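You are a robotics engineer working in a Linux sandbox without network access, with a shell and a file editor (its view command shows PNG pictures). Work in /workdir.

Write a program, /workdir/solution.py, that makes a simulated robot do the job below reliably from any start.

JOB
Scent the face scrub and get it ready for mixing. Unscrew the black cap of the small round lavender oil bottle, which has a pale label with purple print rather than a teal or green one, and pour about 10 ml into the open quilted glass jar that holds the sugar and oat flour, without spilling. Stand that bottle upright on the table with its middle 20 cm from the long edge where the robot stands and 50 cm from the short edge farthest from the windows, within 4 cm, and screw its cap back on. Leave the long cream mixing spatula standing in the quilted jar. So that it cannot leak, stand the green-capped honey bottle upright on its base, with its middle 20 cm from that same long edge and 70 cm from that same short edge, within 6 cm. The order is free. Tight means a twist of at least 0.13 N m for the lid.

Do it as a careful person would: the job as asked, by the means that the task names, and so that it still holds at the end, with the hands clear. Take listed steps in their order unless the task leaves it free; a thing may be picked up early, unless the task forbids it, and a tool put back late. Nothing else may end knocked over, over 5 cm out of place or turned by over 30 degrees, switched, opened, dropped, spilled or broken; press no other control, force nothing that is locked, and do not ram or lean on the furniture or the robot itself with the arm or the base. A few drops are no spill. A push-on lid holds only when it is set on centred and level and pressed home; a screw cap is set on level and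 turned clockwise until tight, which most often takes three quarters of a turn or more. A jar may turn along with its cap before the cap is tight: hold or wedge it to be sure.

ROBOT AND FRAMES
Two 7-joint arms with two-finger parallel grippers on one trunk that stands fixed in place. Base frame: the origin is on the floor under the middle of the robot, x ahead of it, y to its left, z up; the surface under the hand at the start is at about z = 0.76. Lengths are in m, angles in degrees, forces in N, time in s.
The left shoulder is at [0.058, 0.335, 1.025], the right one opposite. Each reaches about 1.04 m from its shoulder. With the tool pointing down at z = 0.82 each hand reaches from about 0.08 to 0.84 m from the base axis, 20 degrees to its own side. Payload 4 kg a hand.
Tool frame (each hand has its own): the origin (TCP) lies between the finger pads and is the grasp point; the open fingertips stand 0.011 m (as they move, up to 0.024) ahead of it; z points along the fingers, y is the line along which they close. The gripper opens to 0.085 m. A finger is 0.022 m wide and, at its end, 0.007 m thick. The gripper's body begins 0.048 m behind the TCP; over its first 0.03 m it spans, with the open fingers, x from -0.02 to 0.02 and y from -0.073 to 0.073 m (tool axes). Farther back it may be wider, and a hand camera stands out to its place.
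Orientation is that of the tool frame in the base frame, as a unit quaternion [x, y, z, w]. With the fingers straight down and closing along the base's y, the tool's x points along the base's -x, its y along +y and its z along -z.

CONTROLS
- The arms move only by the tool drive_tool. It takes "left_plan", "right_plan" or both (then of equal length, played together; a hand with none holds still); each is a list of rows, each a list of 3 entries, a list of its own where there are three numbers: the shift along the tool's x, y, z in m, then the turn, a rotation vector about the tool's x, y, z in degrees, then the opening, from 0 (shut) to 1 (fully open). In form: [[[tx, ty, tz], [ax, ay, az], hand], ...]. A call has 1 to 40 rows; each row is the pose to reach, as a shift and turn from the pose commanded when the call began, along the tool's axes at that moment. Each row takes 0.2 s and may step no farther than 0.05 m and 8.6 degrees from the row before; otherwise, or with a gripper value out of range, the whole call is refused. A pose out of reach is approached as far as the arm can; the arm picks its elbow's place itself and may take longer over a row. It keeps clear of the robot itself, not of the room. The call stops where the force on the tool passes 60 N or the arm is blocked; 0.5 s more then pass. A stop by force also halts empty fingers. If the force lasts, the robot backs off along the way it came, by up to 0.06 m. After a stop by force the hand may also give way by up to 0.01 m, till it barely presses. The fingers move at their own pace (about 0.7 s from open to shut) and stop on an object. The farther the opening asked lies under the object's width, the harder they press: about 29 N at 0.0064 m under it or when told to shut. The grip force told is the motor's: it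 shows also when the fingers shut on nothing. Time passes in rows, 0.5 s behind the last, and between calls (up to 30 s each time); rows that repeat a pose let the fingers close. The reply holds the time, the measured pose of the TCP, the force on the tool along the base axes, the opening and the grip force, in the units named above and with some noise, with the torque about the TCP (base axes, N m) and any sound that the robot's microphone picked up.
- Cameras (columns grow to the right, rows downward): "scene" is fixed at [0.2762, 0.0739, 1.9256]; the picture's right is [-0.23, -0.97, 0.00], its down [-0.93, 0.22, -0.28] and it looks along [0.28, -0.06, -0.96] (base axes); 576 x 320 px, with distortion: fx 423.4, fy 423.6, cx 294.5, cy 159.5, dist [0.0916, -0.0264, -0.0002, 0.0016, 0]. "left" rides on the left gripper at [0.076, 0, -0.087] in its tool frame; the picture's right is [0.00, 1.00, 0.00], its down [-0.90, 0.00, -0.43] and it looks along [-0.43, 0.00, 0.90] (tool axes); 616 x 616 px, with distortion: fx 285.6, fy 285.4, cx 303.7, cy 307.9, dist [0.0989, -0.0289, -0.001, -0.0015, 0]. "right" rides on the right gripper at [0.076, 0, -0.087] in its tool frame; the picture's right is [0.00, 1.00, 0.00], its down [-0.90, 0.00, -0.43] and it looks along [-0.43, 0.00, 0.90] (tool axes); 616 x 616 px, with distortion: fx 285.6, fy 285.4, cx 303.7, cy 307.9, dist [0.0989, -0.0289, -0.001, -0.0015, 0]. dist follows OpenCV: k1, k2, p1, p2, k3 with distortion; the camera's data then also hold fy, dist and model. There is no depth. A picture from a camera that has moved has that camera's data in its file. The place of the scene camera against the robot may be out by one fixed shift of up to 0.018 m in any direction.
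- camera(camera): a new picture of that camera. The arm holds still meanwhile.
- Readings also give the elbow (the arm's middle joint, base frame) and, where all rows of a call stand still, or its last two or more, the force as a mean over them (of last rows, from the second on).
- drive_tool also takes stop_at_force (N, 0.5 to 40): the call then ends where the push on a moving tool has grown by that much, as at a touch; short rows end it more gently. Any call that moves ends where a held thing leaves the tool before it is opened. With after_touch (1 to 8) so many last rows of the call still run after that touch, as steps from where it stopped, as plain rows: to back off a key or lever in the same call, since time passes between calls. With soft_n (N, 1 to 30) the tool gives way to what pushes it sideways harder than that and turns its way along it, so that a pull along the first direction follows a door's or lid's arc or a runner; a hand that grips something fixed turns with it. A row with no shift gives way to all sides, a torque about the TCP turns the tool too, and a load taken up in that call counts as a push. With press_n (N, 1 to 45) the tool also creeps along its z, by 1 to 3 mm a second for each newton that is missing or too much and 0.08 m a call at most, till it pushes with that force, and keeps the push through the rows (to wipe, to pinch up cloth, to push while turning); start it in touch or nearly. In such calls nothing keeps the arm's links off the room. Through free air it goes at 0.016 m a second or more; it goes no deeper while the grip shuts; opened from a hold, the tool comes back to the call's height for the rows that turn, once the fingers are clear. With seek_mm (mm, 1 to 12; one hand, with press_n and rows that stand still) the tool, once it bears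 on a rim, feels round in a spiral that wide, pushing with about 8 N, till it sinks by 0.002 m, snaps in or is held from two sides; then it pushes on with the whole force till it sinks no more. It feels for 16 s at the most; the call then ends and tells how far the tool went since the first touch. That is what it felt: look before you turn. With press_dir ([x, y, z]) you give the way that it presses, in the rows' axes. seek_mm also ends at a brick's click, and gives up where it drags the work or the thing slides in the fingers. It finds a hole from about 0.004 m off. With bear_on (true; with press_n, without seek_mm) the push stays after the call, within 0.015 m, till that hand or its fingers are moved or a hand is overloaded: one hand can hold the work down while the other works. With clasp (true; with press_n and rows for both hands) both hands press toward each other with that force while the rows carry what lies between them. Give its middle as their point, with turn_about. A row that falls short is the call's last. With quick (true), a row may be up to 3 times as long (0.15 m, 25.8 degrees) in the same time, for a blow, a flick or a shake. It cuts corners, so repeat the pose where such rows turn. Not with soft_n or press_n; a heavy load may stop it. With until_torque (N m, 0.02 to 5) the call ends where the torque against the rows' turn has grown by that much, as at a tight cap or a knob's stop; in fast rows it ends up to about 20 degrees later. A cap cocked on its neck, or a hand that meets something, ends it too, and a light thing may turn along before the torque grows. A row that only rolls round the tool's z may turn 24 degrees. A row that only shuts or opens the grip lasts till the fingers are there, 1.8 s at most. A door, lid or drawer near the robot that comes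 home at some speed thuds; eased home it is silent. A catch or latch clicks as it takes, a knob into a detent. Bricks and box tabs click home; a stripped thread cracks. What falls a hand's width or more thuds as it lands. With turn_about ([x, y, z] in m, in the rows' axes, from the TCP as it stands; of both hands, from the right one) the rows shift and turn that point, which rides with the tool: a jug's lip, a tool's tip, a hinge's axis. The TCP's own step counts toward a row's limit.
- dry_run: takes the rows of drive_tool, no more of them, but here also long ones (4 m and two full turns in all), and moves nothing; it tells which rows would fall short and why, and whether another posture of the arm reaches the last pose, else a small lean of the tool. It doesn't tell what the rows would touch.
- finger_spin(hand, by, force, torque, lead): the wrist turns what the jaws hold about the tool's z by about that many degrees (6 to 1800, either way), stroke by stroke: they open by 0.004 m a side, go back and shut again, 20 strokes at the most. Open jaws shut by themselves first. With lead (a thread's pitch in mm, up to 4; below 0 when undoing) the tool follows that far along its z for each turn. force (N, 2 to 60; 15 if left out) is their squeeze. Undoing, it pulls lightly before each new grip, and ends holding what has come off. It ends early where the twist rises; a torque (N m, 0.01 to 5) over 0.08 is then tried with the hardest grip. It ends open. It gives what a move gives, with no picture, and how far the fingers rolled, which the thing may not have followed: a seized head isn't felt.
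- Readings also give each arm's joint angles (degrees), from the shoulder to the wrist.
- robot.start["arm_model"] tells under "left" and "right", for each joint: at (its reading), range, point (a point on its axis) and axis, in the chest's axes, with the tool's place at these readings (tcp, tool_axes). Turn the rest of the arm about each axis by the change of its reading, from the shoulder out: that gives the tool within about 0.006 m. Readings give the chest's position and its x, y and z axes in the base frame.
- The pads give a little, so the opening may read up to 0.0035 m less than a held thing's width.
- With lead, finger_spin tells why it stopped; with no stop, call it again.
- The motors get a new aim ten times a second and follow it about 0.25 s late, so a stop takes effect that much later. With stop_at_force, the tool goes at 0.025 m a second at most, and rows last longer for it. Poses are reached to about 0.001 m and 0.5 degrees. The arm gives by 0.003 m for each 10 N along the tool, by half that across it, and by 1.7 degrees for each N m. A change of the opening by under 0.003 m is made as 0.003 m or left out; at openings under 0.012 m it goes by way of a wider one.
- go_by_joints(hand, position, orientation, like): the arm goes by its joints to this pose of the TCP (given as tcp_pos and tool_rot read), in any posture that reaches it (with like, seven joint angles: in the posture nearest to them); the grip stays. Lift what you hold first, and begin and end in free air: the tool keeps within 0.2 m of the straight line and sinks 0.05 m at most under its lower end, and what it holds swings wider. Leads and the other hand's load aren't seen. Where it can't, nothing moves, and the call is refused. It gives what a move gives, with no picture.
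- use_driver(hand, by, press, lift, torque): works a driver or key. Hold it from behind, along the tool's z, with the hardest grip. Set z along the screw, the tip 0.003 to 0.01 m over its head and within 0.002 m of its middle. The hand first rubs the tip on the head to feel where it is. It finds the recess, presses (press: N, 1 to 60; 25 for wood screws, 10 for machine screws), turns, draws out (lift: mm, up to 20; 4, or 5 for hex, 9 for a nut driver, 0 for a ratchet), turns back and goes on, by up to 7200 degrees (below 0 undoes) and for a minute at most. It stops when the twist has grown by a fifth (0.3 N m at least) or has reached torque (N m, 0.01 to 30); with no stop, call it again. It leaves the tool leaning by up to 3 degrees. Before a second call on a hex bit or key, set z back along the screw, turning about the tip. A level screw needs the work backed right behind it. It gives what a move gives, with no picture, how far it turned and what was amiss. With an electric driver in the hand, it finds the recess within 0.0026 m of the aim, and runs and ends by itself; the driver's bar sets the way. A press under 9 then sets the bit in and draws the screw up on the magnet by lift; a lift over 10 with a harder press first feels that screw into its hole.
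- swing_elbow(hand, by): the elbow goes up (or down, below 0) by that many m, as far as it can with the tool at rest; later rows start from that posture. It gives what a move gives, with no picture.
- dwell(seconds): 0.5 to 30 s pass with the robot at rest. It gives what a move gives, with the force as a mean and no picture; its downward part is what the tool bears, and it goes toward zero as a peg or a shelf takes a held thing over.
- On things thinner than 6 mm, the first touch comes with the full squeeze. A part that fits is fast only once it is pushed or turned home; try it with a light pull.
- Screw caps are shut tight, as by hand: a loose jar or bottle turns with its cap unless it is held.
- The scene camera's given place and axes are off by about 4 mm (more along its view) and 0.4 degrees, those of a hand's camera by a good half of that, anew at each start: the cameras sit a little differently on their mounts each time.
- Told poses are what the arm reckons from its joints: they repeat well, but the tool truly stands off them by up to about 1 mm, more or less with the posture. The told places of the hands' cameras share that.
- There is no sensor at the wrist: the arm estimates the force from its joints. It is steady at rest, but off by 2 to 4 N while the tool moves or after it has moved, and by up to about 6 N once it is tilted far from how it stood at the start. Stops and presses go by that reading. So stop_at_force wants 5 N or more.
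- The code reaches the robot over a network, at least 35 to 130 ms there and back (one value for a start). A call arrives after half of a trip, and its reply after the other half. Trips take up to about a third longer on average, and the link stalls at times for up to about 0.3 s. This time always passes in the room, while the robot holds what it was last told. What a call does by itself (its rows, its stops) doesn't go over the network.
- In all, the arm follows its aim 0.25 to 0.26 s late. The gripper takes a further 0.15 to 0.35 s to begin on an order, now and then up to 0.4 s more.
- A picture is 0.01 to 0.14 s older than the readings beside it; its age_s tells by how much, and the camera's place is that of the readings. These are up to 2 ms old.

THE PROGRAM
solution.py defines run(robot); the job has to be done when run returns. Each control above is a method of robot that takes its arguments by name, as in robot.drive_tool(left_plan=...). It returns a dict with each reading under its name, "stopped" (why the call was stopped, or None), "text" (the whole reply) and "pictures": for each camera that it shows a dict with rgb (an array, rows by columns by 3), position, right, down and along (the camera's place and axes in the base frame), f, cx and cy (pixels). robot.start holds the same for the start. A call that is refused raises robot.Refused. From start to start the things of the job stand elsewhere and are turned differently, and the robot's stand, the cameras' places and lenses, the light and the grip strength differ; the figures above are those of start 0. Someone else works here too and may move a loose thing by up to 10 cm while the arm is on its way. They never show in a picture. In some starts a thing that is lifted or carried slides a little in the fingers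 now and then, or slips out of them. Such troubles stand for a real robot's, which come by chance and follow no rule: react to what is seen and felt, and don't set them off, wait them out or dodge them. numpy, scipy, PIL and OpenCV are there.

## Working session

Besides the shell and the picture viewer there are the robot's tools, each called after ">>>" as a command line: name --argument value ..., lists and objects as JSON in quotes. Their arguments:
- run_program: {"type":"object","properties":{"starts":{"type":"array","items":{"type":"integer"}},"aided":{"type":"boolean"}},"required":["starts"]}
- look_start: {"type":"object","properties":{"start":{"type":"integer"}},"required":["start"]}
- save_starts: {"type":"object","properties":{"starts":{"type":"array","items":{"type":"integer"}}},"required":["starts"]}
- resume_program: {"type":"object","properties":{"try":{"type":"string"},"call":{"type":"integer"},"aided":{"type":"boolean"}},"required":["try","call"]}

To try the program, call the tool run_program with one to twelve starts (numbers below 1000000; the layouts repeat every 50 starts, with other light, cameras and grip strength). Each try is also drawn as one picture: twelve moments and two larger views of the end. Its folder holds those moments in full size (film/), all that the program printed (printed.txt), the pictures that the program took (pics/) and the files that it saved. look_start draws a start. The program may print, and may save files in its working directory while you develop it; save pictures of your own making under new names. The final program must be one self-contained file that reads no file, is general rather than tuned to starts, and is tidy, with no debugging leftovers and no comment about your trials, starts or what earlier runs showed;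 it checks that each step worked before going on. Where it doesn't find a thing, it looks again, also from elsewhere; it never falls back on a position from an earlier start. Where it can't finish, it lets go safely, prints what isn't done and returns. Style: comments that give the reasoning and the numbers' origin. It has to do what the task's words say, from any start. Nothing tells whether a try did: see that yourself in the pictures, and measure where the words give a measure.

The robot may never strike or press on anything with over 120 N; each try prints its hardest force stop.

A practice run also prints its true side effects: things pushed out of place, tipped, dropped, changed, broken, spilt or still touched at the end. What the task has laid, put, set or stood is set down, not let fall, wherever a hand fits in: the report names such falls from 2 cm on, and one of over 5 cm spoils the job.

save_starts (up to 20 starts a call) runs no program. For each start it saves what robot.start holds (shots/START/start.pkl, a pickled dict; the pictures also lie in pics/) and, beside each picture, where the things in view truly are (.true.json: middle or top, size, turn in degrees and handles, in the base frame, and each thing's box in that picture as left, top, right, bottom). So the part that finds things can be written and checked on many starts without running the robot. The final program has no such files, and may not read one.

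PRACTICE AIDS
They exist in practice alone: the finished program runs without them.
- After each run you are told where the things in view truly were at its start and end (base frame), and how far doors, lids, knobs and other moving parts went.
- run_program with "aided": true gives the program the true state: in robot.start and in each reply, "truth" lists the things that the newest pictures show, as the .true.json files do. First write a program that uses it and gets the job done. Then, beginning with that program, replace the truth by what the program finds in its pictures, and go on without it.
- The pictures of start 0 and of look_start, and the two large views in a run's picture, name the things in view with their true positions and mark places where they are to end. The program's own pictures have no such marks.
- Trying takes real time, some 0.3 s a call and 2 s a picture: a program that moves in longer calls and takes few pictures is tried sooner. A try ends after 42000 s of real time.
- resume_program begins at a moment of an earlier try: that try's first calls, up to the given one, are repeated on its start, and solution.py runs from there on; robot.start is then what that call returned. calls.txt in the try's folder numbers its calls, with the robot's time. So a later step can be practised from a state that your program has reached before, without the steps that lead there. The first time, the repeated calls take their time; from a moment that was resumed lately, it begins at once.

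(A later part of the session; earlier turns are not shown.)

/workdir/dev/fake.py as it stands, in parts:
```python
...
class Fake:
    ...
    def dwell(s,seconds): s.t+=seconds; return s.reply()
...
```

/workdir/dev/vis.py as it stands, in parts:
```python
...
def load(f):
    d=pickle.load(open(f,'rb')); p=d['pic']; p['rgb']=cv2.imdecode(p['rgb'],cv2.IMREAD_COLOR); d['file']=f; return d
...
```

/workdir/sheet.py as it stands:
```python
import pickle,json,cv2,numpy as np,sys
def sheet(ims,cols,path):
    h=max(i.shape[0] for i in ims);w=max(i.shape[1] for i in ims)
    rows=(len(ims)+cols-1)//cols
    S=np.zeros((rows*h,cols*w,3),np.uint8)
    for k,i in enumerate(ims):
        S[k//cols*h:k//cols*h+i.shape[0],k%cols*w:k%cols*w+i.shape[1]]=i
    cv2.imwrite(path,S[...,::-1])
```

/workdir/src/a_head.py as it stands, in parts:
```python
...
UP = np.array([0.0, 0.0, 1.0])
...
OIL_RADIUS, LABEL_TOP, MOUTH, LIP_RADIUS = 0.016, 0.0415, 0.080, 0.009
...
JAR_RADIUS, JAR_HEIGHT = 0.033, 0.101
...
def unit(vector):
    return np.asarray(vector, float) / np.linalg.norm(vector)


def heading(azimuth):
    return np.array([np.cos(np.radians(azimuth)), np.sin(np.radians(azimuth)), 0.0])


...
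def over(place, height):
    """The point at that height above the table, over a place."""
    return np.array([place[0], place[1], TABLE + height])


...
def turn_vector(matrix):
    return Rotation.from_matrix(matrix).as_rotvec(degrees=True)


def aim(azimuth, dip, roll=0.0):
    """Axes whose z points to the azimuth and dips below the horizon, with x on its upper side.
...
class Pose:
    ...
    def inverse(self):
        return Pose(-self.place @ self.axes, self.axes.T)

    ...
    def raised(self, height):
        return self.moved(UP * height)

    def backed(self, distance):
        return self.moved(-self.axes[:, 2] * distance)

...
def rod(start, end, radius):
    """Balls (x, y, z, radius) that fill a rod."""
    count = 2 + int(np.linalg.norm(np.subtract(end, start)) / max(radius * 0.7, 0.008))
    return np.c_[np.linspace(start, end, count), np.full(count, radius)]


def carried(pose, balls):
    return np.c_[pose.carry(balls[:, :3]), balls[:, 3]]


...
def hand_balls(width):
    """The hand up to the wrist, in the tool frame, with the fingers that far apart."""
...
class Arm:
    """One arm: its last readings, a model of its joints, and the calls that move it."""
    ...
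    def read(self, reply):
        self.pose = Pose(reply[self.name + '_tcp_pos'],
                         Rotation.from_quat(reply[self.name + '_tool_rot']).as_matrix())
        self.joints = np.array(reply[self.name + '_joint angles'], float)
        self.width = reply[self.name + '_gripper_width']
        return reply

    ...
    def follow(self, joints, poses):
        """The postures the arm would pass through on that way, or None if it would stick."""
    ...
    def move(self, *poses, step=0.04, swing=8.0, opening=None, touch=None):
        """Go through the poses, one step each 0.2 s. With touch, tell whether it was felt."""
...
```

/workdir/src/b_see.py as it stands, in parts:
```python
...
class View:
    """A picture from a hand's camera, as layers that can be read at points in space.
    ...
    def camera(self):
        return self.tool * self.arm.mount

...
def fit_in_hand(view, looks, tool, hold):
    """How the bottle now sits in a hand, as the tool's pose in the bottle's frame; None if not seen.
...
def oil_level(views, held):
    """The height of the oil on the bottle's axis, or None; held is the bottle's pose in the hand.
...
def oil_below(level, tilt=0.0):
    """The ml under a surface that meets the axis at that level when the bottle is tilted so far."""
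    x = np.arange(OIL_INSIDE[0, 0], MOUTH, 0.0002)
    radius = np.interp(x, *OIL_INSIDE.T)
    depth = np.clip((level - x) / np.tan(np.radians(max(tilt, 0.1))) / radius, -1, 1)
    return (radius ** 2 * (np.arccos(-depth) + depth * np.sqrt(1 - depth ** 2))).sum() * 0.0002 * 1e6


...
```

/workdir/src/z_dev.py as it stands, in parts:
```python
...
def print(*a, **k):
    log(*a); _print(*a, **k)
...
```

```bash
cd /workdir; cat dev/base.py; for r in 009 010 011 012 013 014 015; do echo "== $r"; head -c 700 runs/${r}_start2/printed.txt; done
```

```text
import numpy as np, cv2, pickle, json, os, time
from scipy.spatial.transform import Rotation as Rot
UP=np.array([0,0,1.])
def unit(v):
    v=np.asarray(v,float); return v/np.linalg.norm(v)
def rv(v): return Rot.from_rotvec(np.asarray(v,float),degrees=True).as_matrix()
def aim(az,dip,roll=0):
    """tool z at azimuth az, dip below the horizon; tool x (camera side) up"""
    a,d=np.radians([az,dip])
    z=np.array([np.cos(a)*np.cos(d),np.sin(a)*np.cos(d),-np.sin(d)])
    x=np.array([np.cos(a)*np.sin(d),np.sin(a)*np.sin(d),np.cos(d)])
    return np.c_[x,np.cross(z,x),z]@rv([0,0,roll])
class Bot:
    def __init__(s,robot):
        s.r=robot; s.last=robot.start; s.n=0
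        s.cmd={h:s.meas(h) for h in('left','right')}
        s.op={h:min(1,s.last[h+'_gripper_width']/0.085) for h in('left','right')}
    def meas(s,h):
        return np.array(s.last[h+'_tcp_pos']),Rot.from_quat(s.last[h+'_tool_rot']).as_matrix()
    def log(s,tag,h):
        p,R=s.meas(h); L=s.last
        print(tag,h,'t',L['clock'],'p',p,'err',np.round(p-s.cmd[h][0],4),np.round(np.degrees(Rot.from_matrix(R@s.cmd[h][1].T).magnitude()),1),'F',L[h+'_ft_force'],'T',L[h+'_wrist_torque'],'w',L[h+'_gripper_width'],L[h+'_grasp_force'],'q',L[h+'_joint angles'],L['stopped'],list(L.get('pictures',{})))
    def path(s,h,poses,op=None,step=0.04,turn=8,**kw):
        p0,R0=s.cmd[h]; pts=[]
        if op is not None: s.op[h]=op
        for p,R in poses:
            p=np.asarray(p,float); w=Rot.from_matrix(R@R0.T).as_rotvec(degrees=True)
            n=int(max(1,np.ceil(np.linalg.norm(p-p0)/step),np.ceil(np.linalg.norm(w)/turn)))
            pts+=[(p0+(p-p0)*k/n,rv(w*k/n)@R0) for k in range(1,n+1)]
            p0,R0=p,R
        for i in range(0,len(pts),40):
            c,C=s.cmd[h]; ch=pts[i:i+40]
            rows=[[(C.T@(p-c)).tolist(),Rot.from_matrix(C.T@R).as_rotvec(degrees=True).tolist(),s.op[h]] for p,R in ch]
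            s.last=s.r.drive_tool(**{h+'_plan':rows},**kw)
            s.cmd[h]=ch[-1]; s.log('move',h)
            if s.last['stopped']:
                print(s.last['text']); s.cmd[h]=s.meas(h); break
        return s.last
    def move(s,h,p=None,R=None,**kw):
        return s.path(h,[(s.cmd[h][0] if p is None else p,s.cmd[h][1] if R is None else R)],**kw)
    def grip(s,h,op):
        return s.move(h,op=op)
    def joints(s,h,p,R,like=None):
        kw={} if like is None else {'like':list(map(float,like))}
        s.last=s.r.go_by_joints(hand=h,position=list(map(float,p)),orientation=Rot.from_matrix(R).as_quat().tolist(),**kw)
        s.cmd[h]=(np.array(p,float),R); s.log('joints',h); return s.last
    def look(s,c,name=None):
        s.last={**s.last,**s.r.camera(camera=c)}; pic=s.last["pictures"][c]
        s.n+=1
        pickle.dump({k:v for k,v in s.last.items()},open(f'look{s.n:02d}_{name or c}.pkl','wb'))
        return pic
def truth(rep,name):
    t=rep['truth']
    if isinstance(t,dict): t=t.get('things',t)
    return [x for x in t if x['name']==name]
== 009
move right t 1.9 p [ 0.4503 -0.3007  1.1002] err [ 0.0003 -0.0007  0.0002] 0.1 F [-0.8, 0.5, 0.0] T [0.09, -0.01, 0.11] w 0.0851 0.1 q [-9.8, 11.6, -17.6, 84.0, 3.4, 84.9, 172.2] None []
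[-16.96412978  15.68358649 -25.36137904 118.7213207  -11.70404897
   2.56709867  21.6382573 ] 5.349545369013064e-16
joints right t 10.3 p [ 0.6001 -0.2496  1.0004] err [0.0001 0.0004 0.0004] 0.1 F [-0.1, -0.6, -1.6] T [0.13, 0.2, -0.05] w 0.0851 0.1 q [-16.3, 15.5, -24.6, 118.8, -17.3, 2.5, 27.2] None []
move right t 13.0 p [ 0.8218 -0.1125  0.9158] err [-0.0002 -0.0005  0.0008] 0.2 F [-0.1, 0.0, -1.3] T [-0.26, 0.14, 0.09] w 0.0851 0.0 q [18.8, 47.6, 4.9, 76.1, -10.9, 11.4, 7.9] None []
move right t 15.3 p == 010
[(40, np.float64(0.0764)), (50, np.float64(0.0515)), (60, np.float64(0.0459)), (70, np.float64(0.0263)), (80, np.float64(0.0182)), (90, np.float64(0.011)), (100, np.float64(0.0046)), (110, np.float64(-0.0014)), (120, np.float64(-0.0062))]
move right t 103.9 p [ 0.6205 -0.5     0.9703] err [0.0005 0.     0.0003] 0.4 F [-1.0, -0.3, -2.4] T [-0.39, 0.05, 0.06] w 0.0304 30.6 q [-25.9, 53.1, -8.8, 137.8, 5.5, -99.6, 8.3] None []
move right t 108.0 p [ 0.58   -0.4794  0.9498] err [ 0.      0.0006 -0.0002] 0.2 F [0.5, 0.3, -0.6] T [-0.01, 0.14, 0.03] w 0.0304 30.8 q [-24.3, 20.6, -9.1, 129.2, -4.8, -19.6, 7.5] None []
move right t 110.5 p [ 0.6946 -0.5107  0.9145] err [-0.0003  0.0004 -0.001 ] 0.2 == 011
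move right t 104.2 p [ 0.62   -0.45    0.9796] err [ 0.      0.     -0.0004] 0.4 F [-0.9, -0.7, -2.7] T [-0.36, 0.02, 0.02] w 0.0304 31.0 q [-33.5, 40.7, -10.4, 137.4, 24.8, -74.9, 5.2] None []
move right t 107.7 p [ 0.4991 -0.1001  0.9308] err [-0.0009 -0.0001  0.0008] 0.1 F [0.9, -1.6, -0.8] T [-0.18, 0.17, 0.06] w 0.0304 30.6 q [-22.5, 60.5, -15.9, 114.7, 96.2, -76.7, -7.1] None []
move right t 111.4 p [ 0.4993 -0.1006  0.9309] err [-0.0007 -0.0006  0.0009] 0.2 F [0.3, -2.1, -0.4] T [-0.03, 0.1, 0.09] w 0.0304 31.1 q [-16.5, 43.9, -11.3, 117.1, 98.3, -63.4, -21.8] None []
move right t 116.8 p [ 0.6001 -0.4294  0.9601] err [0.0001 0.0006 0.0001] 0.3 F [-0.6, 1.3, -2.4] T [-0.22, -0.03, -0.== 012
move right t 1.9 p [ 0.4497 -0.3     1.1005] err [-0.0003  0.      0.0005] 0.1 F [-0.8, 0.2, -0.6] T [0.13, 0.01, 0.09] w 0.0851 0.1 q [-9.8, 11.6, -17.6, 84.1, 3.4, 84.9, 172.1] None []
[ -6.06754594  -7.19208675  -0.76043059 120.48605568  -4.56825586
  36.9015508    8.21138785] 3.7625635913188805e-16
joints left t 9.5 p [0.4494 0.35   1.0496] err [-0.0006  0.     -0.0004] 0.3 F [1.5, 0.7, 0.0] T [-0.15, 0.31, -0.04] w 0.0851 0.1 q [-9.7, -7.2, -3.6, 120.5, -6.0, 36.9, 9.7] None []
[  7.54944959  34.0257992    7.94276632  72.66751092 -20.05675106
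  75.5572335  -80.52266824] 3.569753663398022e-16
joints right t 23.0 p [ 0.5892 -0.22    0.9849] err [-0.0002 -0.0004 -0.0002] 0.2 F [-0.5, -1.4,== 013
   TRUTH {'name': 'lavender oil bottle', 'centre': [0.521, 0.1, 0.931], 'size': [0.032, 0.032, 0.08], 'yaw': -38.0, 'tilt': 0, 'foot_top_z': [0.891, 0.971]}
   TRUTH {'name': 'lid', 'centre': [0.521, 0.101, 1.034], 'size': [0.024, 0.024, 0.018], 'yaw': -118.0, 'tilt': 0, 'foot_top_z': [1.025, 1.043]}
   TRUTH {'name': 'lid', 'centre': [0.7, 0.385, 0.834], 'size': [0.024, 0.024, 0.018], 'yaw': -105.0, 'tilt': 0, 'foot_top_z': [0.825, 0.843]}
move left t 95.9 p [0.5204 0.1001 1.0485] err [ 0.0004 -0.0004  0.0003] 0.2 F [0.9, 0.0, 0.2] T [0.04, 0.04, 0.0] w 0.0232 31.1 q [43.4, 30.2, 30.7, 68.6, -15.1, 85.0, -85.0] None []
move left t 97.5 p [0.5197 0.1004 1.0047] err [-0.0003 -0.0001 -0.0003] == 014
===== (0, 0) 0
move left t 99.4 p [0.5205 0.0988 1.0039] err [ 0.     -0.0007 -0.0008] 0.6 F [0.2, -1.3, 0.8] T [0.22, -0.08, 0.09] w 0.0232 30.8 q [45.1, 31.8, 32.0, 74.7, -16.2, 78.0, -83.4] None []
move left t 100.3 p [0.5206 0.0992 0.9942] err [ 0.0001 -0.0003 -0.0005] 0.5 F [0.4, -0.8, 3.1] T [0.13, 0.0, -0.01] w 0.0232 30.1 q [45.0, 32.2, 31.8, 75.9, -16.4, 76.5, -83.2] None []
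   TRUTH lavender oil bottle [0.521, 0.1, 0.931] -38.0 0
   TRUTH lid [0.521, 0.101, 0.98] 141.0 1
SEEK 8.299999999999997 stopped in row 3 (left hand): it sank and bears again, or is held from two sides; the commanded pose is now the measured one ['the left tool went since the first touch: [-0.0016, -0.0019, -0.== 015
move left t 99.8 p [0.5202 0.0993 0.9939] err [-0.0003 -0.0002 -0.0008] 0.5 F [2.5, -0.6, 0.5] T [0.11, 0.35, -0.03] w 0.0232 30.8 q [45.1, 32.1, 31.8, 76.1, -16.4, 76.4, -83.1] None []
   TRUTH lavender oil bottle [0.521, 0.097, 0.93] -38.0 0 [0.89, 0.97]
   TRUTH lid [0.521, 0.097, 0.967] 142.0 0 [0.958, 0.976]
SPIN 0.06 19.700000000000003 ['fingers rolled: 251.0', 'strokes: 3', 'stopped: the twist at the wrist rose to the torque asked for'] [0.5192, 0.0964, 0.9821] [-0.04, 0.04, -0.06] [0.13, 0.29, 0.08] 88.5
   TRUTH lavender oil bottle [0.521, 0.1, 0.931] -37.0 1 [0.891, 0.972]
   TRUTH lid [0.52, 0.099, 0.966] -113.0 1 [0.956, 0.975]
SPIN 0.1 12.099999999999994 ['fingers rolled: 1.0', 
```

```bash
cd /workdir; cat > src/x_scale.py <<'EOF'

TILTS = [83, 86, 89, 92, 95]
GRIP_HEIGHT, GRIP_DEPTH = 0.016, 0.005
OIL_BALLS = np.r_[rod([0.012, 0, 0], [0.045, 0, 0], OIL_RADIUS + 0.001), rod([0.06, 0, 0], [0.072, 0, 0], 0.011)]
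JAR_HEIGHT = 0.119
def pouring_pose(jar, azimuth, dip, side, tilt, held):
    roll = np.degrees(np.arccos(np.cos(np.radians(tilt)) / np.cos(np.radians(dip))))
    axes = aim(azimuth, dip, side * roll)
    axis = axes[:, 0]
    lip = axis * MOUTH + unit(axis * axis[2] - UP) * LIP_RADIUS
    bottle = Pose(over(jar, JAR_HEIGHT) - unit(axis * [1, 1, 0]) * 0.003 - lip, axes)
    tool = bottle * held.inverse()
    balls = np.r_[carried(tool, hand_balls(0.031)), carried(bottle, OIL_BALLS)]
    rim = np.array([over(jar + heading(angle) * (JAR_RADIUS - 0.003), JAR_HEIGHT) for angle in range(0, 360, 10)])
    reach = (balls[:, 3:] + 0.007) ** 2 - cdist(balls[:, :2], rim[:, :2]) ** 2
    rise = np.where(reach > 0, np.sqrt(np.abs(reach)) + rim[:, 2] - balls[:, 2:3], 0.0)
    return tool.raised(max(rise.max(), 0.008))
def run(robot):
    st = pickle.load(open('/workdir/shots/2/start.pkl', 'rb'))
    arm = Arm(SimpleNamespace(start=st), 'right'); arm.robot = robot
    arm.read(robot.dwell(seconds=0.5)); arm.opening = 0
    hold = Pose([GRIP_HEIGHT, 0, -GRIP_DEPTH], np.eye(3))
    def level():
        arm.move(Pose([0.62, -0.40, 0.98], aim(10, 5)), Pose([0.52, -0.1, 0.91], aim(70, 0)), swing=6); arm.read(robot.dwell(seconds=1.0))
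        v = View(robot.camera(camera='right')['pictures']['right'], arm)
        s, h = fit_in_hand(v, held_looks, v.tool, hold)
        lv = oil_level([v], [h.inverse()])
        print('fit %.2f' % s, h.place.round(4), turn_vector(h.axes).round(1), 'level', lv, lv and round(oil_below(lv), 1))
    def scale():
        arm.move(Pose([0.55, -0.40, 0.95], aim(10, 15)), Pose([0.47, -0.47, 0.88], aim(0, 25)), swing=6)
        robot.camera(camera='right')
        arm.move(Pose([0.55, -0.45, 0.97], aim(0, 15)))
    level(); scale()
    jar = np.array([0.70, -0.56, 0])
    for tilt in TILTS:
        poses = [pouring_pose(jar, -15, 12, 1, a, hold.inverse()) for a in np.r_[np.arange(44.0, tilt - 0.5, 2.0), tilt]]
        hover = poses[0].raised(0.035); stage = Pose(hover.backed(0.08).place, aim(-15, 12))
        arm.move(stage, hover, swing=6); arm.move(poses[0], step=0.015); arm.move(*poses); arm.read(robot.dwell(seconds=2.5))
        print('tilt', tilt, 'true', np.degrees(np.arccos(arm.pose.axes[2, 0])).round(1))
        robot.camera(camera='right')
        arm.move(*poses[-3::-2], hover, stage)
        level(); scale()
EOF
cd src; cat a_head.py b_see.py x_scale.py z_dev.py > ../solution.py; python -c "import ast;ast.parse(open('../solution.py').read())"
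```

```text
(no output)
```

>>> resume_program --try "009_start2" --call 31 --aided true

```text
start 2: the program ran to its end; ended at 115 s after 5 calls; force stops 0; side effects: vanilla tipped; vanilla was pushed out of place; scrub jar was pushed out of place; lavender oil is still touched; lavender oil/cap is still touched; picture: runs/021_start2/film.png
truly, at the start (base frame, m): lavender oil bottle middle [0.735, 0.315, 0.8], turned -80.0 degrees; quilted glass jar middle [0.872, -0.099, 0.811], turned 82.0 degrees; mixing spatula middle [0.585, -0.169, 0.762], turned 95.0 degrees; honey bottle middle [0.716, 0.041, 0.788], turned -66.0 degrees; large measuring spoon middle [0.715, -0.142, 0.769], turned 20.0 degrees; lid middle [0.615, 0.625, 0.834], turned -70.0 degrees
truly, at the end (base frame, m): lavender oil bottle middle [0.558, -0.39, 0.964], turned -92.0 degrees; quilted glass jar middle [0.7, -0.56, 0.829], turned 52.0 degrees; white table top [0.7, 0.0, 0.76], turned -90.0 degrees; mixing spatula middle [0.585, -0.169, 0.762], turned 95.0 degrees; honey bottle middle [0.716, 0.041, 0.788], turned -66.0 degrees; lid middle [0.552, 0.3, 1.066], turned 72.0 degrees; small measuring spoon middle [0.691, -0.399, 0.765], turned -2.0 degrees; medium measuring spoon middle [0.709, -0.35, 0.766], turned 7.0 degrees; kitchen scale middle [0.675, -0.575, 0.769], turned -90.0 degrees; lid middle [0.7, 0.385, 0.834], turned -105.0 degrees; vanilla cap middle [0.55, 0.221, 0.773], turned -78.0 degrees; vanilla extract bottle middle [0.596, 0.231, 0.773], turned -78.0 degrees; tea tree oil bottle middle [0.7, 0.385, 0.8], turned -105.0 degrees; gift jar lid middle [0.655, 0.5, 0.811], turned -90.0 degrees; large measuring spoon middle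 [0.715, -0.142, 0.769], turned 20.0 degrees; metal screw band middle [0.685, 0.148, 0.768], turned -60.0 degrees
truly, parts that move: honey flip lid turns from 0 (shut) to 165 (open) degrees: 0 at the start, 0 to 0 on the way, 0 at the end
fit 0.81 [ 0.0185 -0.     -0.0019] [-0.   3.1  0. ] level 0.04975000000000003 23.1
Trouble('the right hand ended 0.132 m and 16 degrees off its aim (no stop was told)') move:312<scale:826<run:829<run:889
```

```bash
cd /workdir; cat runs/021_start2/log.txt; grep -n "0.47" dev/*.py | head; grep "move right" runs/011_start2/printed.txt | head -12 | cut -c1-220
```

```text
#1 t103 dwell r  p[0.6208, -0.4993, 0.961] w0.0304 F[-1.4, -0.6, -1.4] q[-26, 40, -10, 137, 2, -71, 6] 
#2 t107 drive r move<level p[0.5199, -0.1014, 0.9104] w0.0304 F[0.7, -2.0, -2.9] q[-20, 63, -13, 120, 83, -79, 4] 
#3 t109 dwell r level p[0.5199, -0.1012, 0.9103] w0.0304 F[0.8, -2.0, -2.9] q[-20, 63, -13, 120, 83, -79, 4] 
#4 pic 001_level_r lav[0.522,-0.096,0.932] y-36 t2 qui[0.7,-0.56,0.829] y52 t0 mix[0.585,-0.169,0.762] y95 t0 hon[0.716,0.041,0.788] y-66 t90 lid[0.552,0.3,1.066] y72 t0
fit 0.81 [ 0.0185 -0.     -0.0019] [-0.   3.1  0. ] level 0.04975000000000003 23.1
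#5 t115 drive r move<scale p[0.551, -0.3915, 0.9493] w0.0304 F[0.0, -0.3, -1.8] q[-78, 86, -83, 145, -9, -54, 91] right hand out of reach, approached as far as the arm can: row 11 (row 11: joint 4 at its end (1 is at the shoulder); short by 0.008 m and 2.0 degrees)
Trouble('the right hand ended 0.132 m and 16 degrees off its aim (no stop was told)') move:312<scale:826<run:829<run:889
move right t 104.2 p [ 0.62   -0.45    0.9796] err [ 0.      0.     -0.0004] 0.4 F [-0.9, -0.7, -2.7] T [-0.36, 0.02, 0.02] w 0.0304 31.0 q [-33.5, 40.7, -10.4, 137.4, 24.8, -74.9, 5.2] None []
move right t 107.7 p [ 0.4991 -0.1001  0.9308] err [-0.0009 -0.0001  0.0008] 0.1 F [0.9, -1.6, -0.8] T [-0.18, 0.17, 0.06] w 0.0304 30.6 q [-22.5, 60.5, -15.9, 114.7, 96.2, -76.7, -7.1] None []
move right t 111.4 p [ 0.4993 -0.1006  0.9309] err [-0.0007 -0.0006  0.0009] 0.2 F [0.3, -2.1, -0.4] T [-0.03, 0.1, 0.09] w 0.0304 31.1 q [-16.5, 43.9, -11.3, 117.1, 98.3, -63.4, -21.8] None []
move right t 116.8 p [ 0.6001 -0.4294  0.9601] err [0.0001 0.0006 0.0001] 0.3 F [-0.6, 1.3, -2.4] T [-0.22, -0.03, -0.13] w 0.0304 30.9 q [-15.6, 19.9, 3.8, 125.9, 48.7, -21.0, -35.2] None []
move right t 118.5 p [ 0.6598 -0.4798  0.98  ] err [-0.0002  0.0002  0.    ] 0.2 F [-0.6, -0.4, -1.9] T [-0.18, -0.02, 0.18] w 0.0304 30.9 q [3.4, 37.2, 22.5, 131.4, 3.6, -61.8, -14.4] None []
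move right t 120.8 p [ 0.6969 -0.5007  0.9369] err [-0.0005  0.0003 -0.0007] 0.3 F [-0.3, -0.9, -1.8] T [-0.3, 0.19, 0.32] w 0.0304 30.9 q [-11.8, 44.4, 4.8, 123.6, 1.2, -62.8, -51.8] None []
move right t 122.7 p [ 0.6971 -0.5006  0.8968] err [-0.0003  0.0004 -0.0008] 0.3 F [0.2, -1.7, -0.2] T [-0.08, 0.22, 0.44] w 0.0304 30.9 q [-11.9, 50.9, 4.5, 122.9, 0.8, -68.6, -51.8] None []
move right t 124.0 p [ 0.7026 -0.4956  0.8872] err [-0.0003 -0.0001 -0.0009] 0.2 F [0.2, -1.0, -1.2] T [-0.17, 0.09, 0.22] w 0.0304 30.6 q [-14.8, 52.6, -0.6, 121.8, -0.6, -69.3, -60.4] None []
move right t 125.8 p [ 0.7074 -0.4933  0.8915] err [-0.0003 -0.0004 -0.0005] 0.3 F [0.6, -0.4, -3.5] T [-0.22, -0.16, 0.11] w 0.0304 31.3 q [-17.9, 52.1, -5.6, 121.0, -1.6, -67.9, -68.8] None []
move right t 130.5 p [ 0.6974 -0.5009  0.8971] err [ 0.      0.0001 -0.0005] 0.4 F [0.1, -0.1, -1.7] T [-0.28, 0.2, 0.06] w 0.0304 31.5 q [-12.4, 50.7, 3.9, 122.9, 0.8, -68.2, -51.4] None []
move right t 131.5 p [ 0.6966 -0.5012  0.947 ] err [-0.0008 -0.0002 -0.0006] 0.5 F [-1.0, -0.8, -3.0] T [-0.23, -0.05, 0.31] w 0.0304 30.9 q [-12.6, 42.6, 3.7, 123.5, 1.2, -60.6, -51.2] None []
move right t 133.8 p [ 0.6198 -0.451   0.9792] err [-0.0002 -0.001  -0.0008] 0.3 F [1.5, -1.1, -0.3] T [-0.24, 0.41, 0.34] w 0.0304 30.3 q [-10.1, 41.5, 21.4, 138.3, 28.2, -84.7, -13.8] None []
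```

```bash
cd /workdir; python - <<'EOF'
s=open('src/x_scale.py').read()
s=s.replace("""arm.move(Pose([0.55, -0.40, 0.95], aim(10, 15)), Pose([0.47, -0.47, 0.88], aim(0, 25)), swing=6)""","""arm.move(Pose([0.60, -0.36, 0.96], aim(15, 25)), Pose([0.55, -0.52, 0.87], aim(-15, 38)), swing=6)""")
s=s.replace("arm.move(Pose([0.55, -0.45, 0.97], aim(0, 15)))","arm.move(Pose([0.60, -0.48, 0.97], aim(-10, 25)))")
s=s.replace("arm.move(Pose([0.62, -0.40, 0.98], aim(10, 5)), Pose([0.52, -0.1, 0.91], aim(70, 0)), swing=6)","arm.move(Pose([0.66, -0.40, 0.98], aim(10, 12)), Pose([0.58, -0.1, 0.91], aim(60, 0)), swing=6)")
open('src/x_scale.py','w').write(s)
EOF
cat > t.py <<'EOF'
import pickle,numpy as np
from types import SimpleNamespace
g={}; exec(''.join(open('/workdir/src/'+p).read() for p in ('a_head.py','b_see.py','x_scale.py')),g); globals().update(g)
st=pickle.load(open('shots/2/start.pkl','rb')); a=Arm(SimpleNamespace(start=st),'right'); q=np.array([-26, 40, -10, 137, 2, -71, 6.])
hold = Pose([GRIP_HEIGHT, 0, -GRIP_DEPTH], np.eye(3))
for tilt in (83,86,89,92,95):
  poses = [pouring_pose(np.array([0.70, -0.56, 0]), -15, 12, 1, x, hold.inverse()) for x in np.r_[np.arange(44.0, tilt - 0.5, 2.0), tilt]]
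  hover = poses[0].raised(0.035); stage = Pose(hover.backed(0.08).place, aim(-15, 12))
  for P in [Pose([0.66, -0.40, 0.98], aim(10, 12)), Pose([0.58, -0.1, 0.91], aim(60, 0)),Pose([0.60, -0.36, 0.96], aim(15, 25)), Pose([0.55, -0.52, 0.87], aim(-15, 38)),Pose([0.60, -0.48, 0.97], aim(-10, 25)),stage,hover,poses[-1],hover,stage]:
    r=a.follow(q,[P]); print(None if r is None else r[-1].round(),end=' '); 
    if r: q=r[-1]
  print()
EOF
python t.py; cd src; cat a_head.py b_see.py x_scale.py z_dev.py > ../solution.py
```

```text
[-32.  40. -13. 129.  32. -64.   1.] [-20.  64. -19. 118.  71. -74.   7.] [-29.  30. -11. 135.  39. -49.  -6.] [-26.  35.   1. 137.  14. -44.  -3.] [-23.  27.  -2. 136.  13. -48.  -3.] [-17.  44.  -2. 138.   1. -80.   1.] [-28.  49. -16. 123.  -1. -69. -30.] [-35.  59. -31. 120.  -2. -73. -56.] [-28.  49. -16. 123.  -1. -69. -30.] [-17.  44.  -1. 138.   1. -80.   1.] 
[-24.  39.  -3. 130.  34. -68.  -5.] [-13.  63. -10. 119.  69. -82.   4.] [-20.  29.   1. 135.  42. -53. -12.] [-19.  35.  10. 137.  19. -45. -11.] [-15.  27.   9. 136.  17. -49. -10.] [-10.  44.   8. 139.   2. -80.  -6.] [-21.  48.  -6. 124.   0. -69. -38.] [-30.  56. -22. 120.  -2. -73. -67.] [-20.  48.  -6. 124.   0. -69. -38.] [-10.  44.   8. 139.   2. -80.  -6.] 
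[-16.  39.   8. 130.  35. -71. -11.] [ -6.  62.  -0. 119.  66. -90.   1.] [-11.  29.  13. 136.  45. -57. -17.] [-11.  36.  21. 138.  24. -48. -18.] [ -6.  27.  20. 137.  21. -51. -16.] [ -2.  44.  18. 139.   3. -80. -13.] [-13.  47.   3. 124.   1. -69. -45.] [-24.  54. -14. 120.  -2. -72. -77.] [-13.  47.   3. 124.   1. -69. -45.] [ -2.  44.  19. 139.   3. -80. -13.] 
[ -8.  40.  19. 130.  36. -75. -17.] [  1.  62.   9. 119.  64. -97.  -3.] [ -2.  30.  25. 136.  48. -62. -22.] [ -4.  37.  31. 138.  30. -51. -26.] [  3.  29.  32. 137.  26. -53. -23.] [  5.  46.  29. 139.   5. -81. -21.] [ -6.  48.  13. 124.   2. -69. -53.] [-18.  53.  -5. 121.  -2. -72. -87.] [ -6.  48.  13. 124.   2. -69. -53.] [  5.  46.  29. 139.   5. -81. -21.] 
[ -0.  42.  30. 131.  36. -80. -23.] [   8.   63.   19.  119.   60. -105.   -7.] [  7.  33.  38. 136.  50. -67. -28.] [  4.  41.  43. 138.  35. -55. -35.] [ 12.  32.  44. 137.  30. -57. -31.] [ 12.  50.  40. 139.   7. -81. -30.] [  1.  49.  23. 124.   4. -70. -61.] [-12.  52.   3. 121.  -1. -71. -97.] [  1.  49.  23. 124.   4. -70. -61.] [ 12.  50.  40. 139.   7. -81. -29.] 
```

>>> resume_program --try "009_start2" --call 31 --aided true

```text
start 2: the program ran to its end; ended at 257 s after 67 calls; force stops 0; side effects: vanilla tipped; lavender oil tipped; vanilla was pushed out of place; scrub jar was pushed out of place; lavender oil is still touched; lavender oil/cap is still touched; picture: runs/022_start2/film.png
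truly, at the start (base frame, m): lavender oil bottle middle [0.735, 0.315, 0.8], turned -80.0 degrees; quilted glass jar middle [0.872, -0.099, 0.811], turned 82.0 degrees; mixing spatula middle [0.585, -0.169, 0.762], turned 95.0 degrees; honey bottle middle [0.716, 0.041, 0.788], turned -66.0 degrees; large measuring spoon middle [0.715, -0.142, 0.769], turned 20.0 degrees; lid middle [0.615, 0.625, 0.834], turned -70.0 degrees
truly, at the end (base frame, m): lavender oil bottle middle [0.609, -0.482, 0.98], turned -112.0 degrees; quilted glass jar middle [0.7, -0.561, 0.829], turned 52.0 degrees; white table top [0.7, 0.0, 0.76], turned -90.0 degrees; mixing spatula middle [0.585, -0.169, 0.762], turned 95.0 degrees; honey bottle middle [0.716, 0.041, 0.788], turned -66.0 degrees; lid middle [0.551, 0.3, 1.066], turned 72.0 degrees; kitchen scale middle [0.675, -0.575, 0.769], turned -90.0 degrees; small measuring spoon middle [0.691, -0.399, 0.765], turned -2.0 degrees; medium measuring spoon middle [0.709, -0.35, 0.766], turned 7.0 degrees; lid middle [0.7, 0.385, 0.834], turned -105.0 degrees; vanilla cap middle [0.55, 0.221, 0.773], turned -78.0 degrees; vanilla extract bottle middle [0.596, 0.231, 0.773], turned -78.0 degrees; tea tree oil bottle middle [0.7, 0.385, 0.8], turned -105.0 degrees; gift jar lid middle [0.655, 0.5, 0.811], turned -90.0 degrees; metal screw band middle [0.685, 0.148, 0.768], turned -60.0 degrees; small gift jar middle [0.655, 0.5, 0.788], turned -90.0 degrees
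truly, parts that move: honey flip lid turns from 0 (shut) to 165 (open) degrees: 0 at the start, 0 to 0 on the way, 0 at the end; kitchen scale tare button slides from 0 (shut) to 2 (open) mm: -0 at the start, -0 to -0 on the way, -0 at the end
fit 0.75 [ 0.0188 -0.     -0.0029] [ 0.   4.5 -0. ] level 0.04900000000000003 22.8
tilt 83 true 83.2
fit 0.72 [ 0.0203 -0.     -0.0012] [-0.   8.2  0. ] level 0.031250000000000014 14.0
tilt 86 true 86.3
fit 0.74 [ 0.0229 -0.     -0.0007] [-0.   9.4  0. ] level 0.054000000000000034 24.4
tilt 89 true 88.8
fit 0.75 [ 0.0225 -0.     -0.0002] [0.  9.8 0. ] level None None
tilt 92 true 91.9
fit 0.74 [ 0.0225 -0.      0.0001] [ 0.  10.1 -0. ] level None None
tilt 95 true 94.7
fit 0.76 [ 0.0244 -0.      0.0012] [-0. 12.  0.] level None None
```

```bash
cd /workdir; cat pk.py; ls runs/022_start2/*.pkl; cut -c1-150 runs/022_start2/log.txt | grep pic; python pk.py v/a.png 3 0,0,616,616 0.8 runs/022_start2/*scale*.pkl
```

```text
import sys,cv2,numpy as np,pickle
from sheet import sheet
def load(f):
    d=pickle.load(open(f,'rb')); p=d['pic']; p['rgb']=cv2.imdecode(p['rgb'],cv2.IMREAD_COLOR); return d
if __name__=='__main__':
    out,cols=sys.argv[1],int(sys.argv[2]); x0,y0,x1,y1=map(int,sys.argv[3].split(',')); z=float(sys.argv[4]); ims=[]
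    for f in sys.argv[5:]:
        im=load(f)['pic']['rgb']
        im=cv2.resize(np.ascontiguousarray(im[y0:y1,x0:x1]),None,fx=z,fy=z,interpolation=cv2.INTER_CUBIC if z>1 else cv2.INTER_AREA); cv2.putText(im,f[5:].replace('start','')[:18],(4,14),0,0.45,(255,0,0),1); ims.append(im)
    sheet(ims,cols,out)
runs/022_start2/001_level_r.pkl
runs/022_start2/002_scale_r.pkl
runs/022_start2/003_x_r.pkl
runs/022_start2/004_level_r.pkl
runs/022_start2/005_scale_r.pkl
runs/022_start2/006_x_r.pkl
runs/022_start2/007_level_r.pkl
runs/022_start2/008_scale_r.pkl
runs/022_start2/009_x_r.pkl
runs/022_start2/010_level_r.pkl
runs/022_start2/011_scale_r.pkl
runs/022_start2/012_x_r.pkl
runs/022_start2/013_level_r.pkl
runs/022_start2/014_scale_r.pkl
runs/022_start2/015_x_r.pkl
runs/022_start2/016_level_r.pkl
runs/022_start2/017_scale_r.pkl
#4 pic 001_level_r lav[0.582,-0.095,0.932] y-46 t2 qui[0.7,-0.56,0.829] y52 t0 mix[0.585,-0.169,0.762] y95 t0 hon[0.716,0.041,0.788] y-66 t90 lid[0.55
#6 pic 002_scale_r lav[0.565,-0.525,0.883] y-118 t40 qui[0.7,-0.56,0.829] y52 t0 mix[0.585,-0.169,0.762] y95 t0 hon[0.716,0.041,0.788] y-66 t90 lid[0.
#12 pic 003_x_r lav[0.712,-0.513,0.899] y-178 t85 qui[0.7,-0.56,0.829] y52 t0 mix[0.585,-0.169,0.762] y95 t0 hon[0.716,0.041,0.788] y-66 t90 lid[0.552
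#16 pic 004_level_r lav[0.585,-0.095,0.931] y-46 t6 qui[0.7,-0.56,0.829] y52 t0 mix[0.585,-0.169,0.762] y95 t0 hon[0.716,0.041,0.788] y-66 t90 lid[0.5
#18 pic 005_scale_r lav[0.564,-0.524,0.879] y-115 t47 qui[0.7,-0.56,0.829] y52 t0 mix[0.585,-0.169,0.762] y95 t0 hon[0.716,0.041,0.788] y-66 t90 lid[0
#24 pic 006_x_r lav[0.712,-0.511,0.9] y178 t88 qui[0.7,-0.56,0.829] y52 t0 mix[0.585,-0.169,0.762] y95 t0 hon[0.716,0.041,0.788] y-66 t90 lid[0.551,0.
#28 pic 007_level_r lav[0.581,-0.096,0.925] y-45 t9 qui[0.7,-0.56,0.829] y52 t0 mix[0.585,-0.169,0.762] y95 t0 hon[0.716,0.041,0.788] y-66 t90 lid[0.5
#30 pic 008_scale_r lav[0.566,-0.523,0.881] y-115 t47 qui[0.7,-0.56,0.829] y52 t0 mix[0.585,-0.169,0.762] y95 t0 hon[0.716,0.041,0.788] y-66 t90 lid[0
#36 pic 009_x_r lav[0.713,-0.511,0.901] y173 t91 qui[0.7,-0.56,0.829] y52 t0 mix[0.585,-0.169,0.762] y95 t0 hon[0.716,0.041,0.788] y-66 t90 lid[0.551,
#40 pic 010_level_r lav[0.582,-0.096,0.928] y-45 t9 qui[0.7,-0.56,0.829] y52 t0 mix[0.585,-0.169,0.762] y95 t0 hon[0.716,0.041,0.788] y-66 t90 lid[0.5
#42 pic 011_scale_r lav[0.564,-0.523,0.88] y-116 t47 qui[0.7,-0.56,0.829] y52 t0 mix[0.585,-0.169,0.762] y95 t0 hon[0.716,0.041,0.788] y-66 t90 lid[0.
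#48 pic 012_x_r lav[0.713,-0.513,0.902] y166 t94 qui[0.7,-0.56,0.829] y52 t0 mix[0.585,-0.169,0.762] y95 t0 hon[0.716,0.041,0.788] y-66 t90 lid[0.551,
#52 pic 013_level_r lav[0.581,-0.096,0.926] y-45 t9 qui[0.7,-0.56,0.829] y52 t0 mix[0.585,-0.169,0.762] y95 t0 hon[0.716,0.041,0.788] y-66 t90 lid[0.5
#54 pic 014_scale_r lav[0.564,-0.523,0.881] y-116 t47 qui[0.7,-0.56,0.829] y52 t0 mix[0.585,-0.169,0.762] y95 t0 hon[0.716,0.041,0.788] y-66 t90 lid[0
#60 pic 015_x_r lav[0.714,-0.512,0.904] y160 t96 qui[0.7,-0.561,0.829] y52 t0 mix[0.585,-0.169,0.762] y95 t0 hon[0.716,0.041,0.788] y-66 t90 lid[0.551
#64 pic 016_level_r lav[0.584,-0.097,0.926] y-45 t11 qui[0.7,-0.561,0.829] y52 t0 mix[0.585,-0.169,0.762] y95 t0 hon[0.716,0.041,0.788] y-66 t90 lid[0
#66 pic 017_scale_r lav[0.562,-0.522,0.878] y-115 t50 qui[0.7,-0.561,0.829] y52 t0 mix[0.585,-0.169,0.762] y95 t0 hon[0.716,0.041,0.788] y-66 t90 lid[
```

View /workdir/v/a.png

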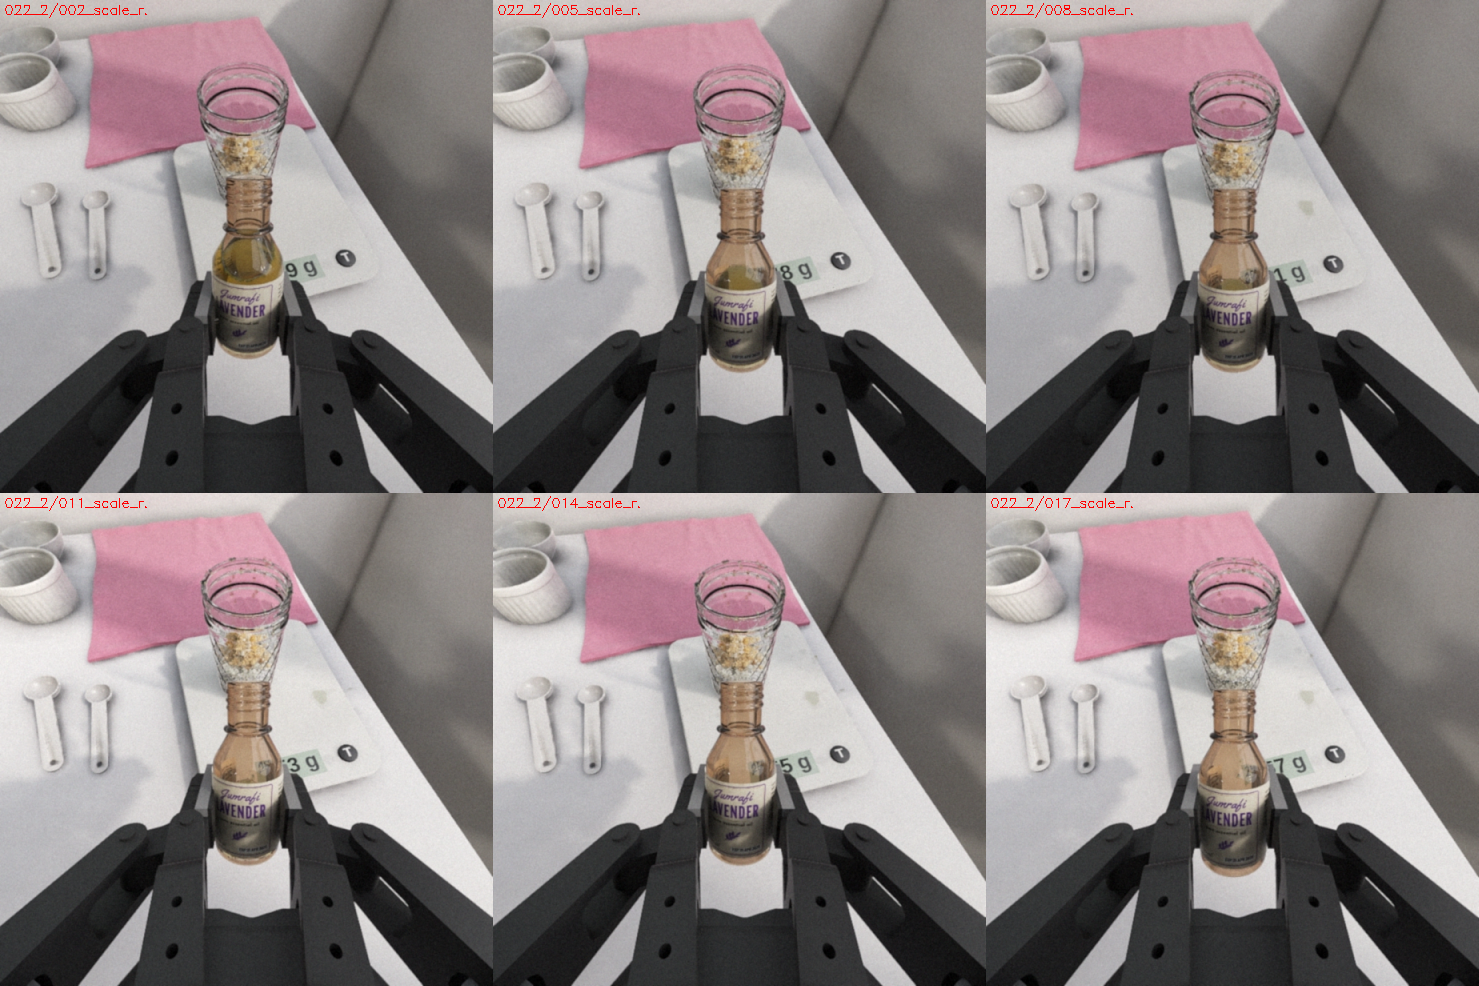

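```bash
cd /workdir; python pk.py v/a.png 3 60,60,560,500 1.0 runs/022_start2/*_x_*.pkl runs/022_start2/008*.pkl
```

```text
(no output)
```

View /workdir/v/a.png

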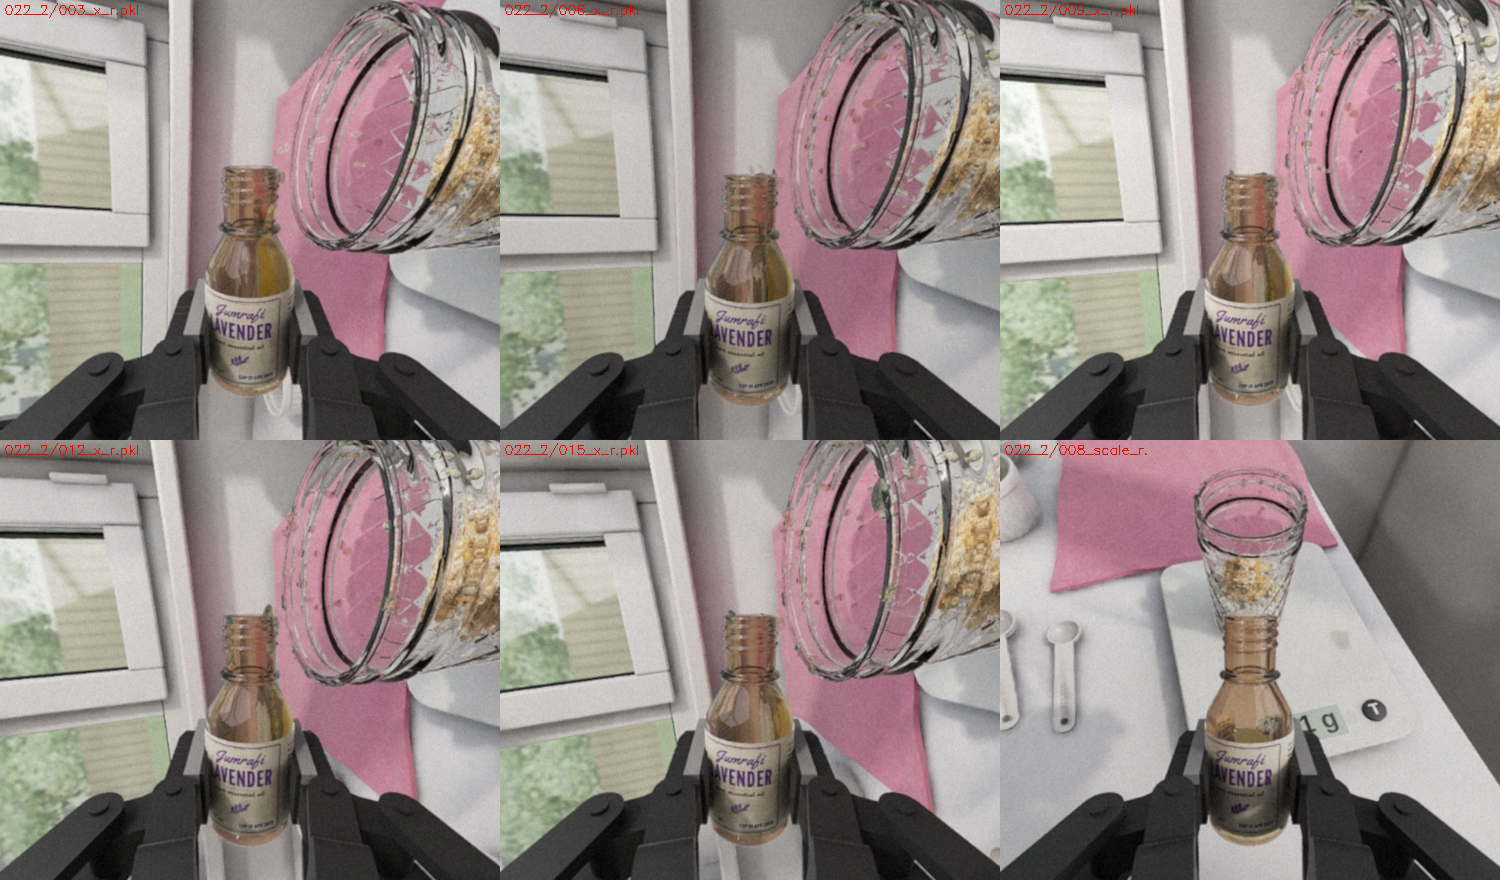

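```bash
cd /workdir; cat > t.py <<'EOF'
import json,numpy as np
for n in range(40):
    T={}
    for c in('scene','left','right'):
        for t in json.load(open(f'/workdir/shots/{n}/pics/000_{c}.true.json'))['things']: T.setdefault(t['name'],t)
    h=np.array(T['honey bottle']['centre'][:2])-[0.766,-0.009]
    f=lambda k:'(%.2f,%.2f)'%tuple(np.array(T[k]['centre'][:2])-h)+(' y%d'%T[k]['yaw'] if 'spat' in k else '') if k in T else None
    print(n,'[%.2f %.2f]'%tuple(h),'J',f('quilted glass jar'),'S',f('mixing spatula'),end=' | ' if n%2==0 else '\n')
EOF
python t.py; grep -h "spatula\|lav" runs/019_start8/log.txt | grep -v pic | tail -16 | cut -c1-170
```

```text
0 [0.00 0.00] J (0.61,-0.21) S (0.61,-0.32) y-173 | 1 [0.00 0.10] J (0.94,-0.01) S (0.58,-0.26) y87
2 [-0.05 0.05] J (0.92,-0.15) S (0.64,-0.22) y95 | 3 [-0.05 0.05] J (0.97,-0.11) S (0.53,-0.27) y73
4 [-0.05 0.05] J (0.95,-0.07) S (0.58,-0.23) y110 | 5 [0.00 0.10] J (0.94,-0.12) S (0.64,-0.19) y-103
6 [-0.05 0.05] J (0.91,-0.17) S (0.63,-0.30) y107 | 7 [-0.10 0.00] J (0.93,-0.02) S (0.61,-0.35) y-127
8 [0.00 0.10] J (0.98,0.01) S (0.54,-0.46) y-39 | 9 [-0.05 0.05] J (0.57,-0.20) S (0.60,-0.36) y-70
10 [-0.05 0.00] J (0.70,-0.31) S (0.56,-0.22) y-36 | 11 [-0.05 0.00] J (0.90,-0.17) S (0.88,-0.33) y79
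12 [-0.10 0.05] J (0.97,-0.24) S (0.60,-0.30) y-173 | 13 [-0.05 0.10] J (0.97,-0.02) S (0.52,-0.36) y119
14 [-0.05 0.05] J (0.92,-0.15) S (0.64,-0.35) y-105 | 15 [-0.05 0.10] J (0.96,0.00) S (0.62,-0.16) y97
16 [-0.05 0.00] J (0.76,-0.10) S (0.60,-0.29) y161 | 17 [-0.10 0.10] J (0.93,-0.02) S (0.94,-0.23) y-134
18 [-0.05 0.10] J (0.94,-0.18) S (0.56,-0.39) y-95 | 19 [-0.05 0.05] J (0.91,-0.23) S (0.54,-0.15) y-43
20 [-0.05 0.05] J (0.99,-0.05) S (0.56,-0.28) y-180 | 21 [0.00 0.05] J (0.61,-0.18) S (0.63,-0.33) y-83
22 [-0.10 0.05] J (0.90,-0.13) S (0.59,-0.17) y135 | 23 [-0.05 0.10] J (0.59,-0.19) S (0.52,-0.38) y1
24 [0.00 0.10] J (0.75,-0.31) S (0.47,-0.31) y124 | 25 [0.00 0.05] J (0.94,-0.11) S (0.69,-0.30) y-25
26 [-0.10 0.00] J (0.94,0.03) S (0.60,-0.30) y-99 | 27 [-0.05 0.00] J (0.91,-0.15) S (0.53,-0.18) y-102
28 [-0.05 0.10] J (0.94,-0.06) S (0.51,-0.26) y124 | 29 [-0.05 0.05] J (0.92,0.04) S (0.66,-0.29) y180
30 [-0.10 0.05] J (0.95,-0.17) S (0.61,-0.23) y66 | 31 [-0.05 0.05] J (0.76,-0.10) S (0.61,-0.21) y73
32 [-0.05 0.05] J (0.76,-0.10) S (0.59,-0.24) y42 | 33 [0.00 0.10] J (0.93,-0.02) S (0.70,-0.29) y166
34 [-0.10 0.05] J (0.90,-0.16) S (0.73,-0.32) y-178 | 35 [-0.05 0.05] J (0.96,-0.17) S (0.62,-0.17) y99
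36 [0.00 0.05] J (0.78,-0.32) S (0.93,-0.24) y-27 | 37 [-0.05 0.05] J (0.90,-0.25) S (0.62,-0.30) y92
38 [-0.05 0.05] J (1.00,-0.06) S (0.56,-0.36) y81 | 39 [-0.05 0.00] J (0.92,-0.10) S (0.59,-0.33) y-89grep: runs/019_start8/log.txt: No such file or directory
```

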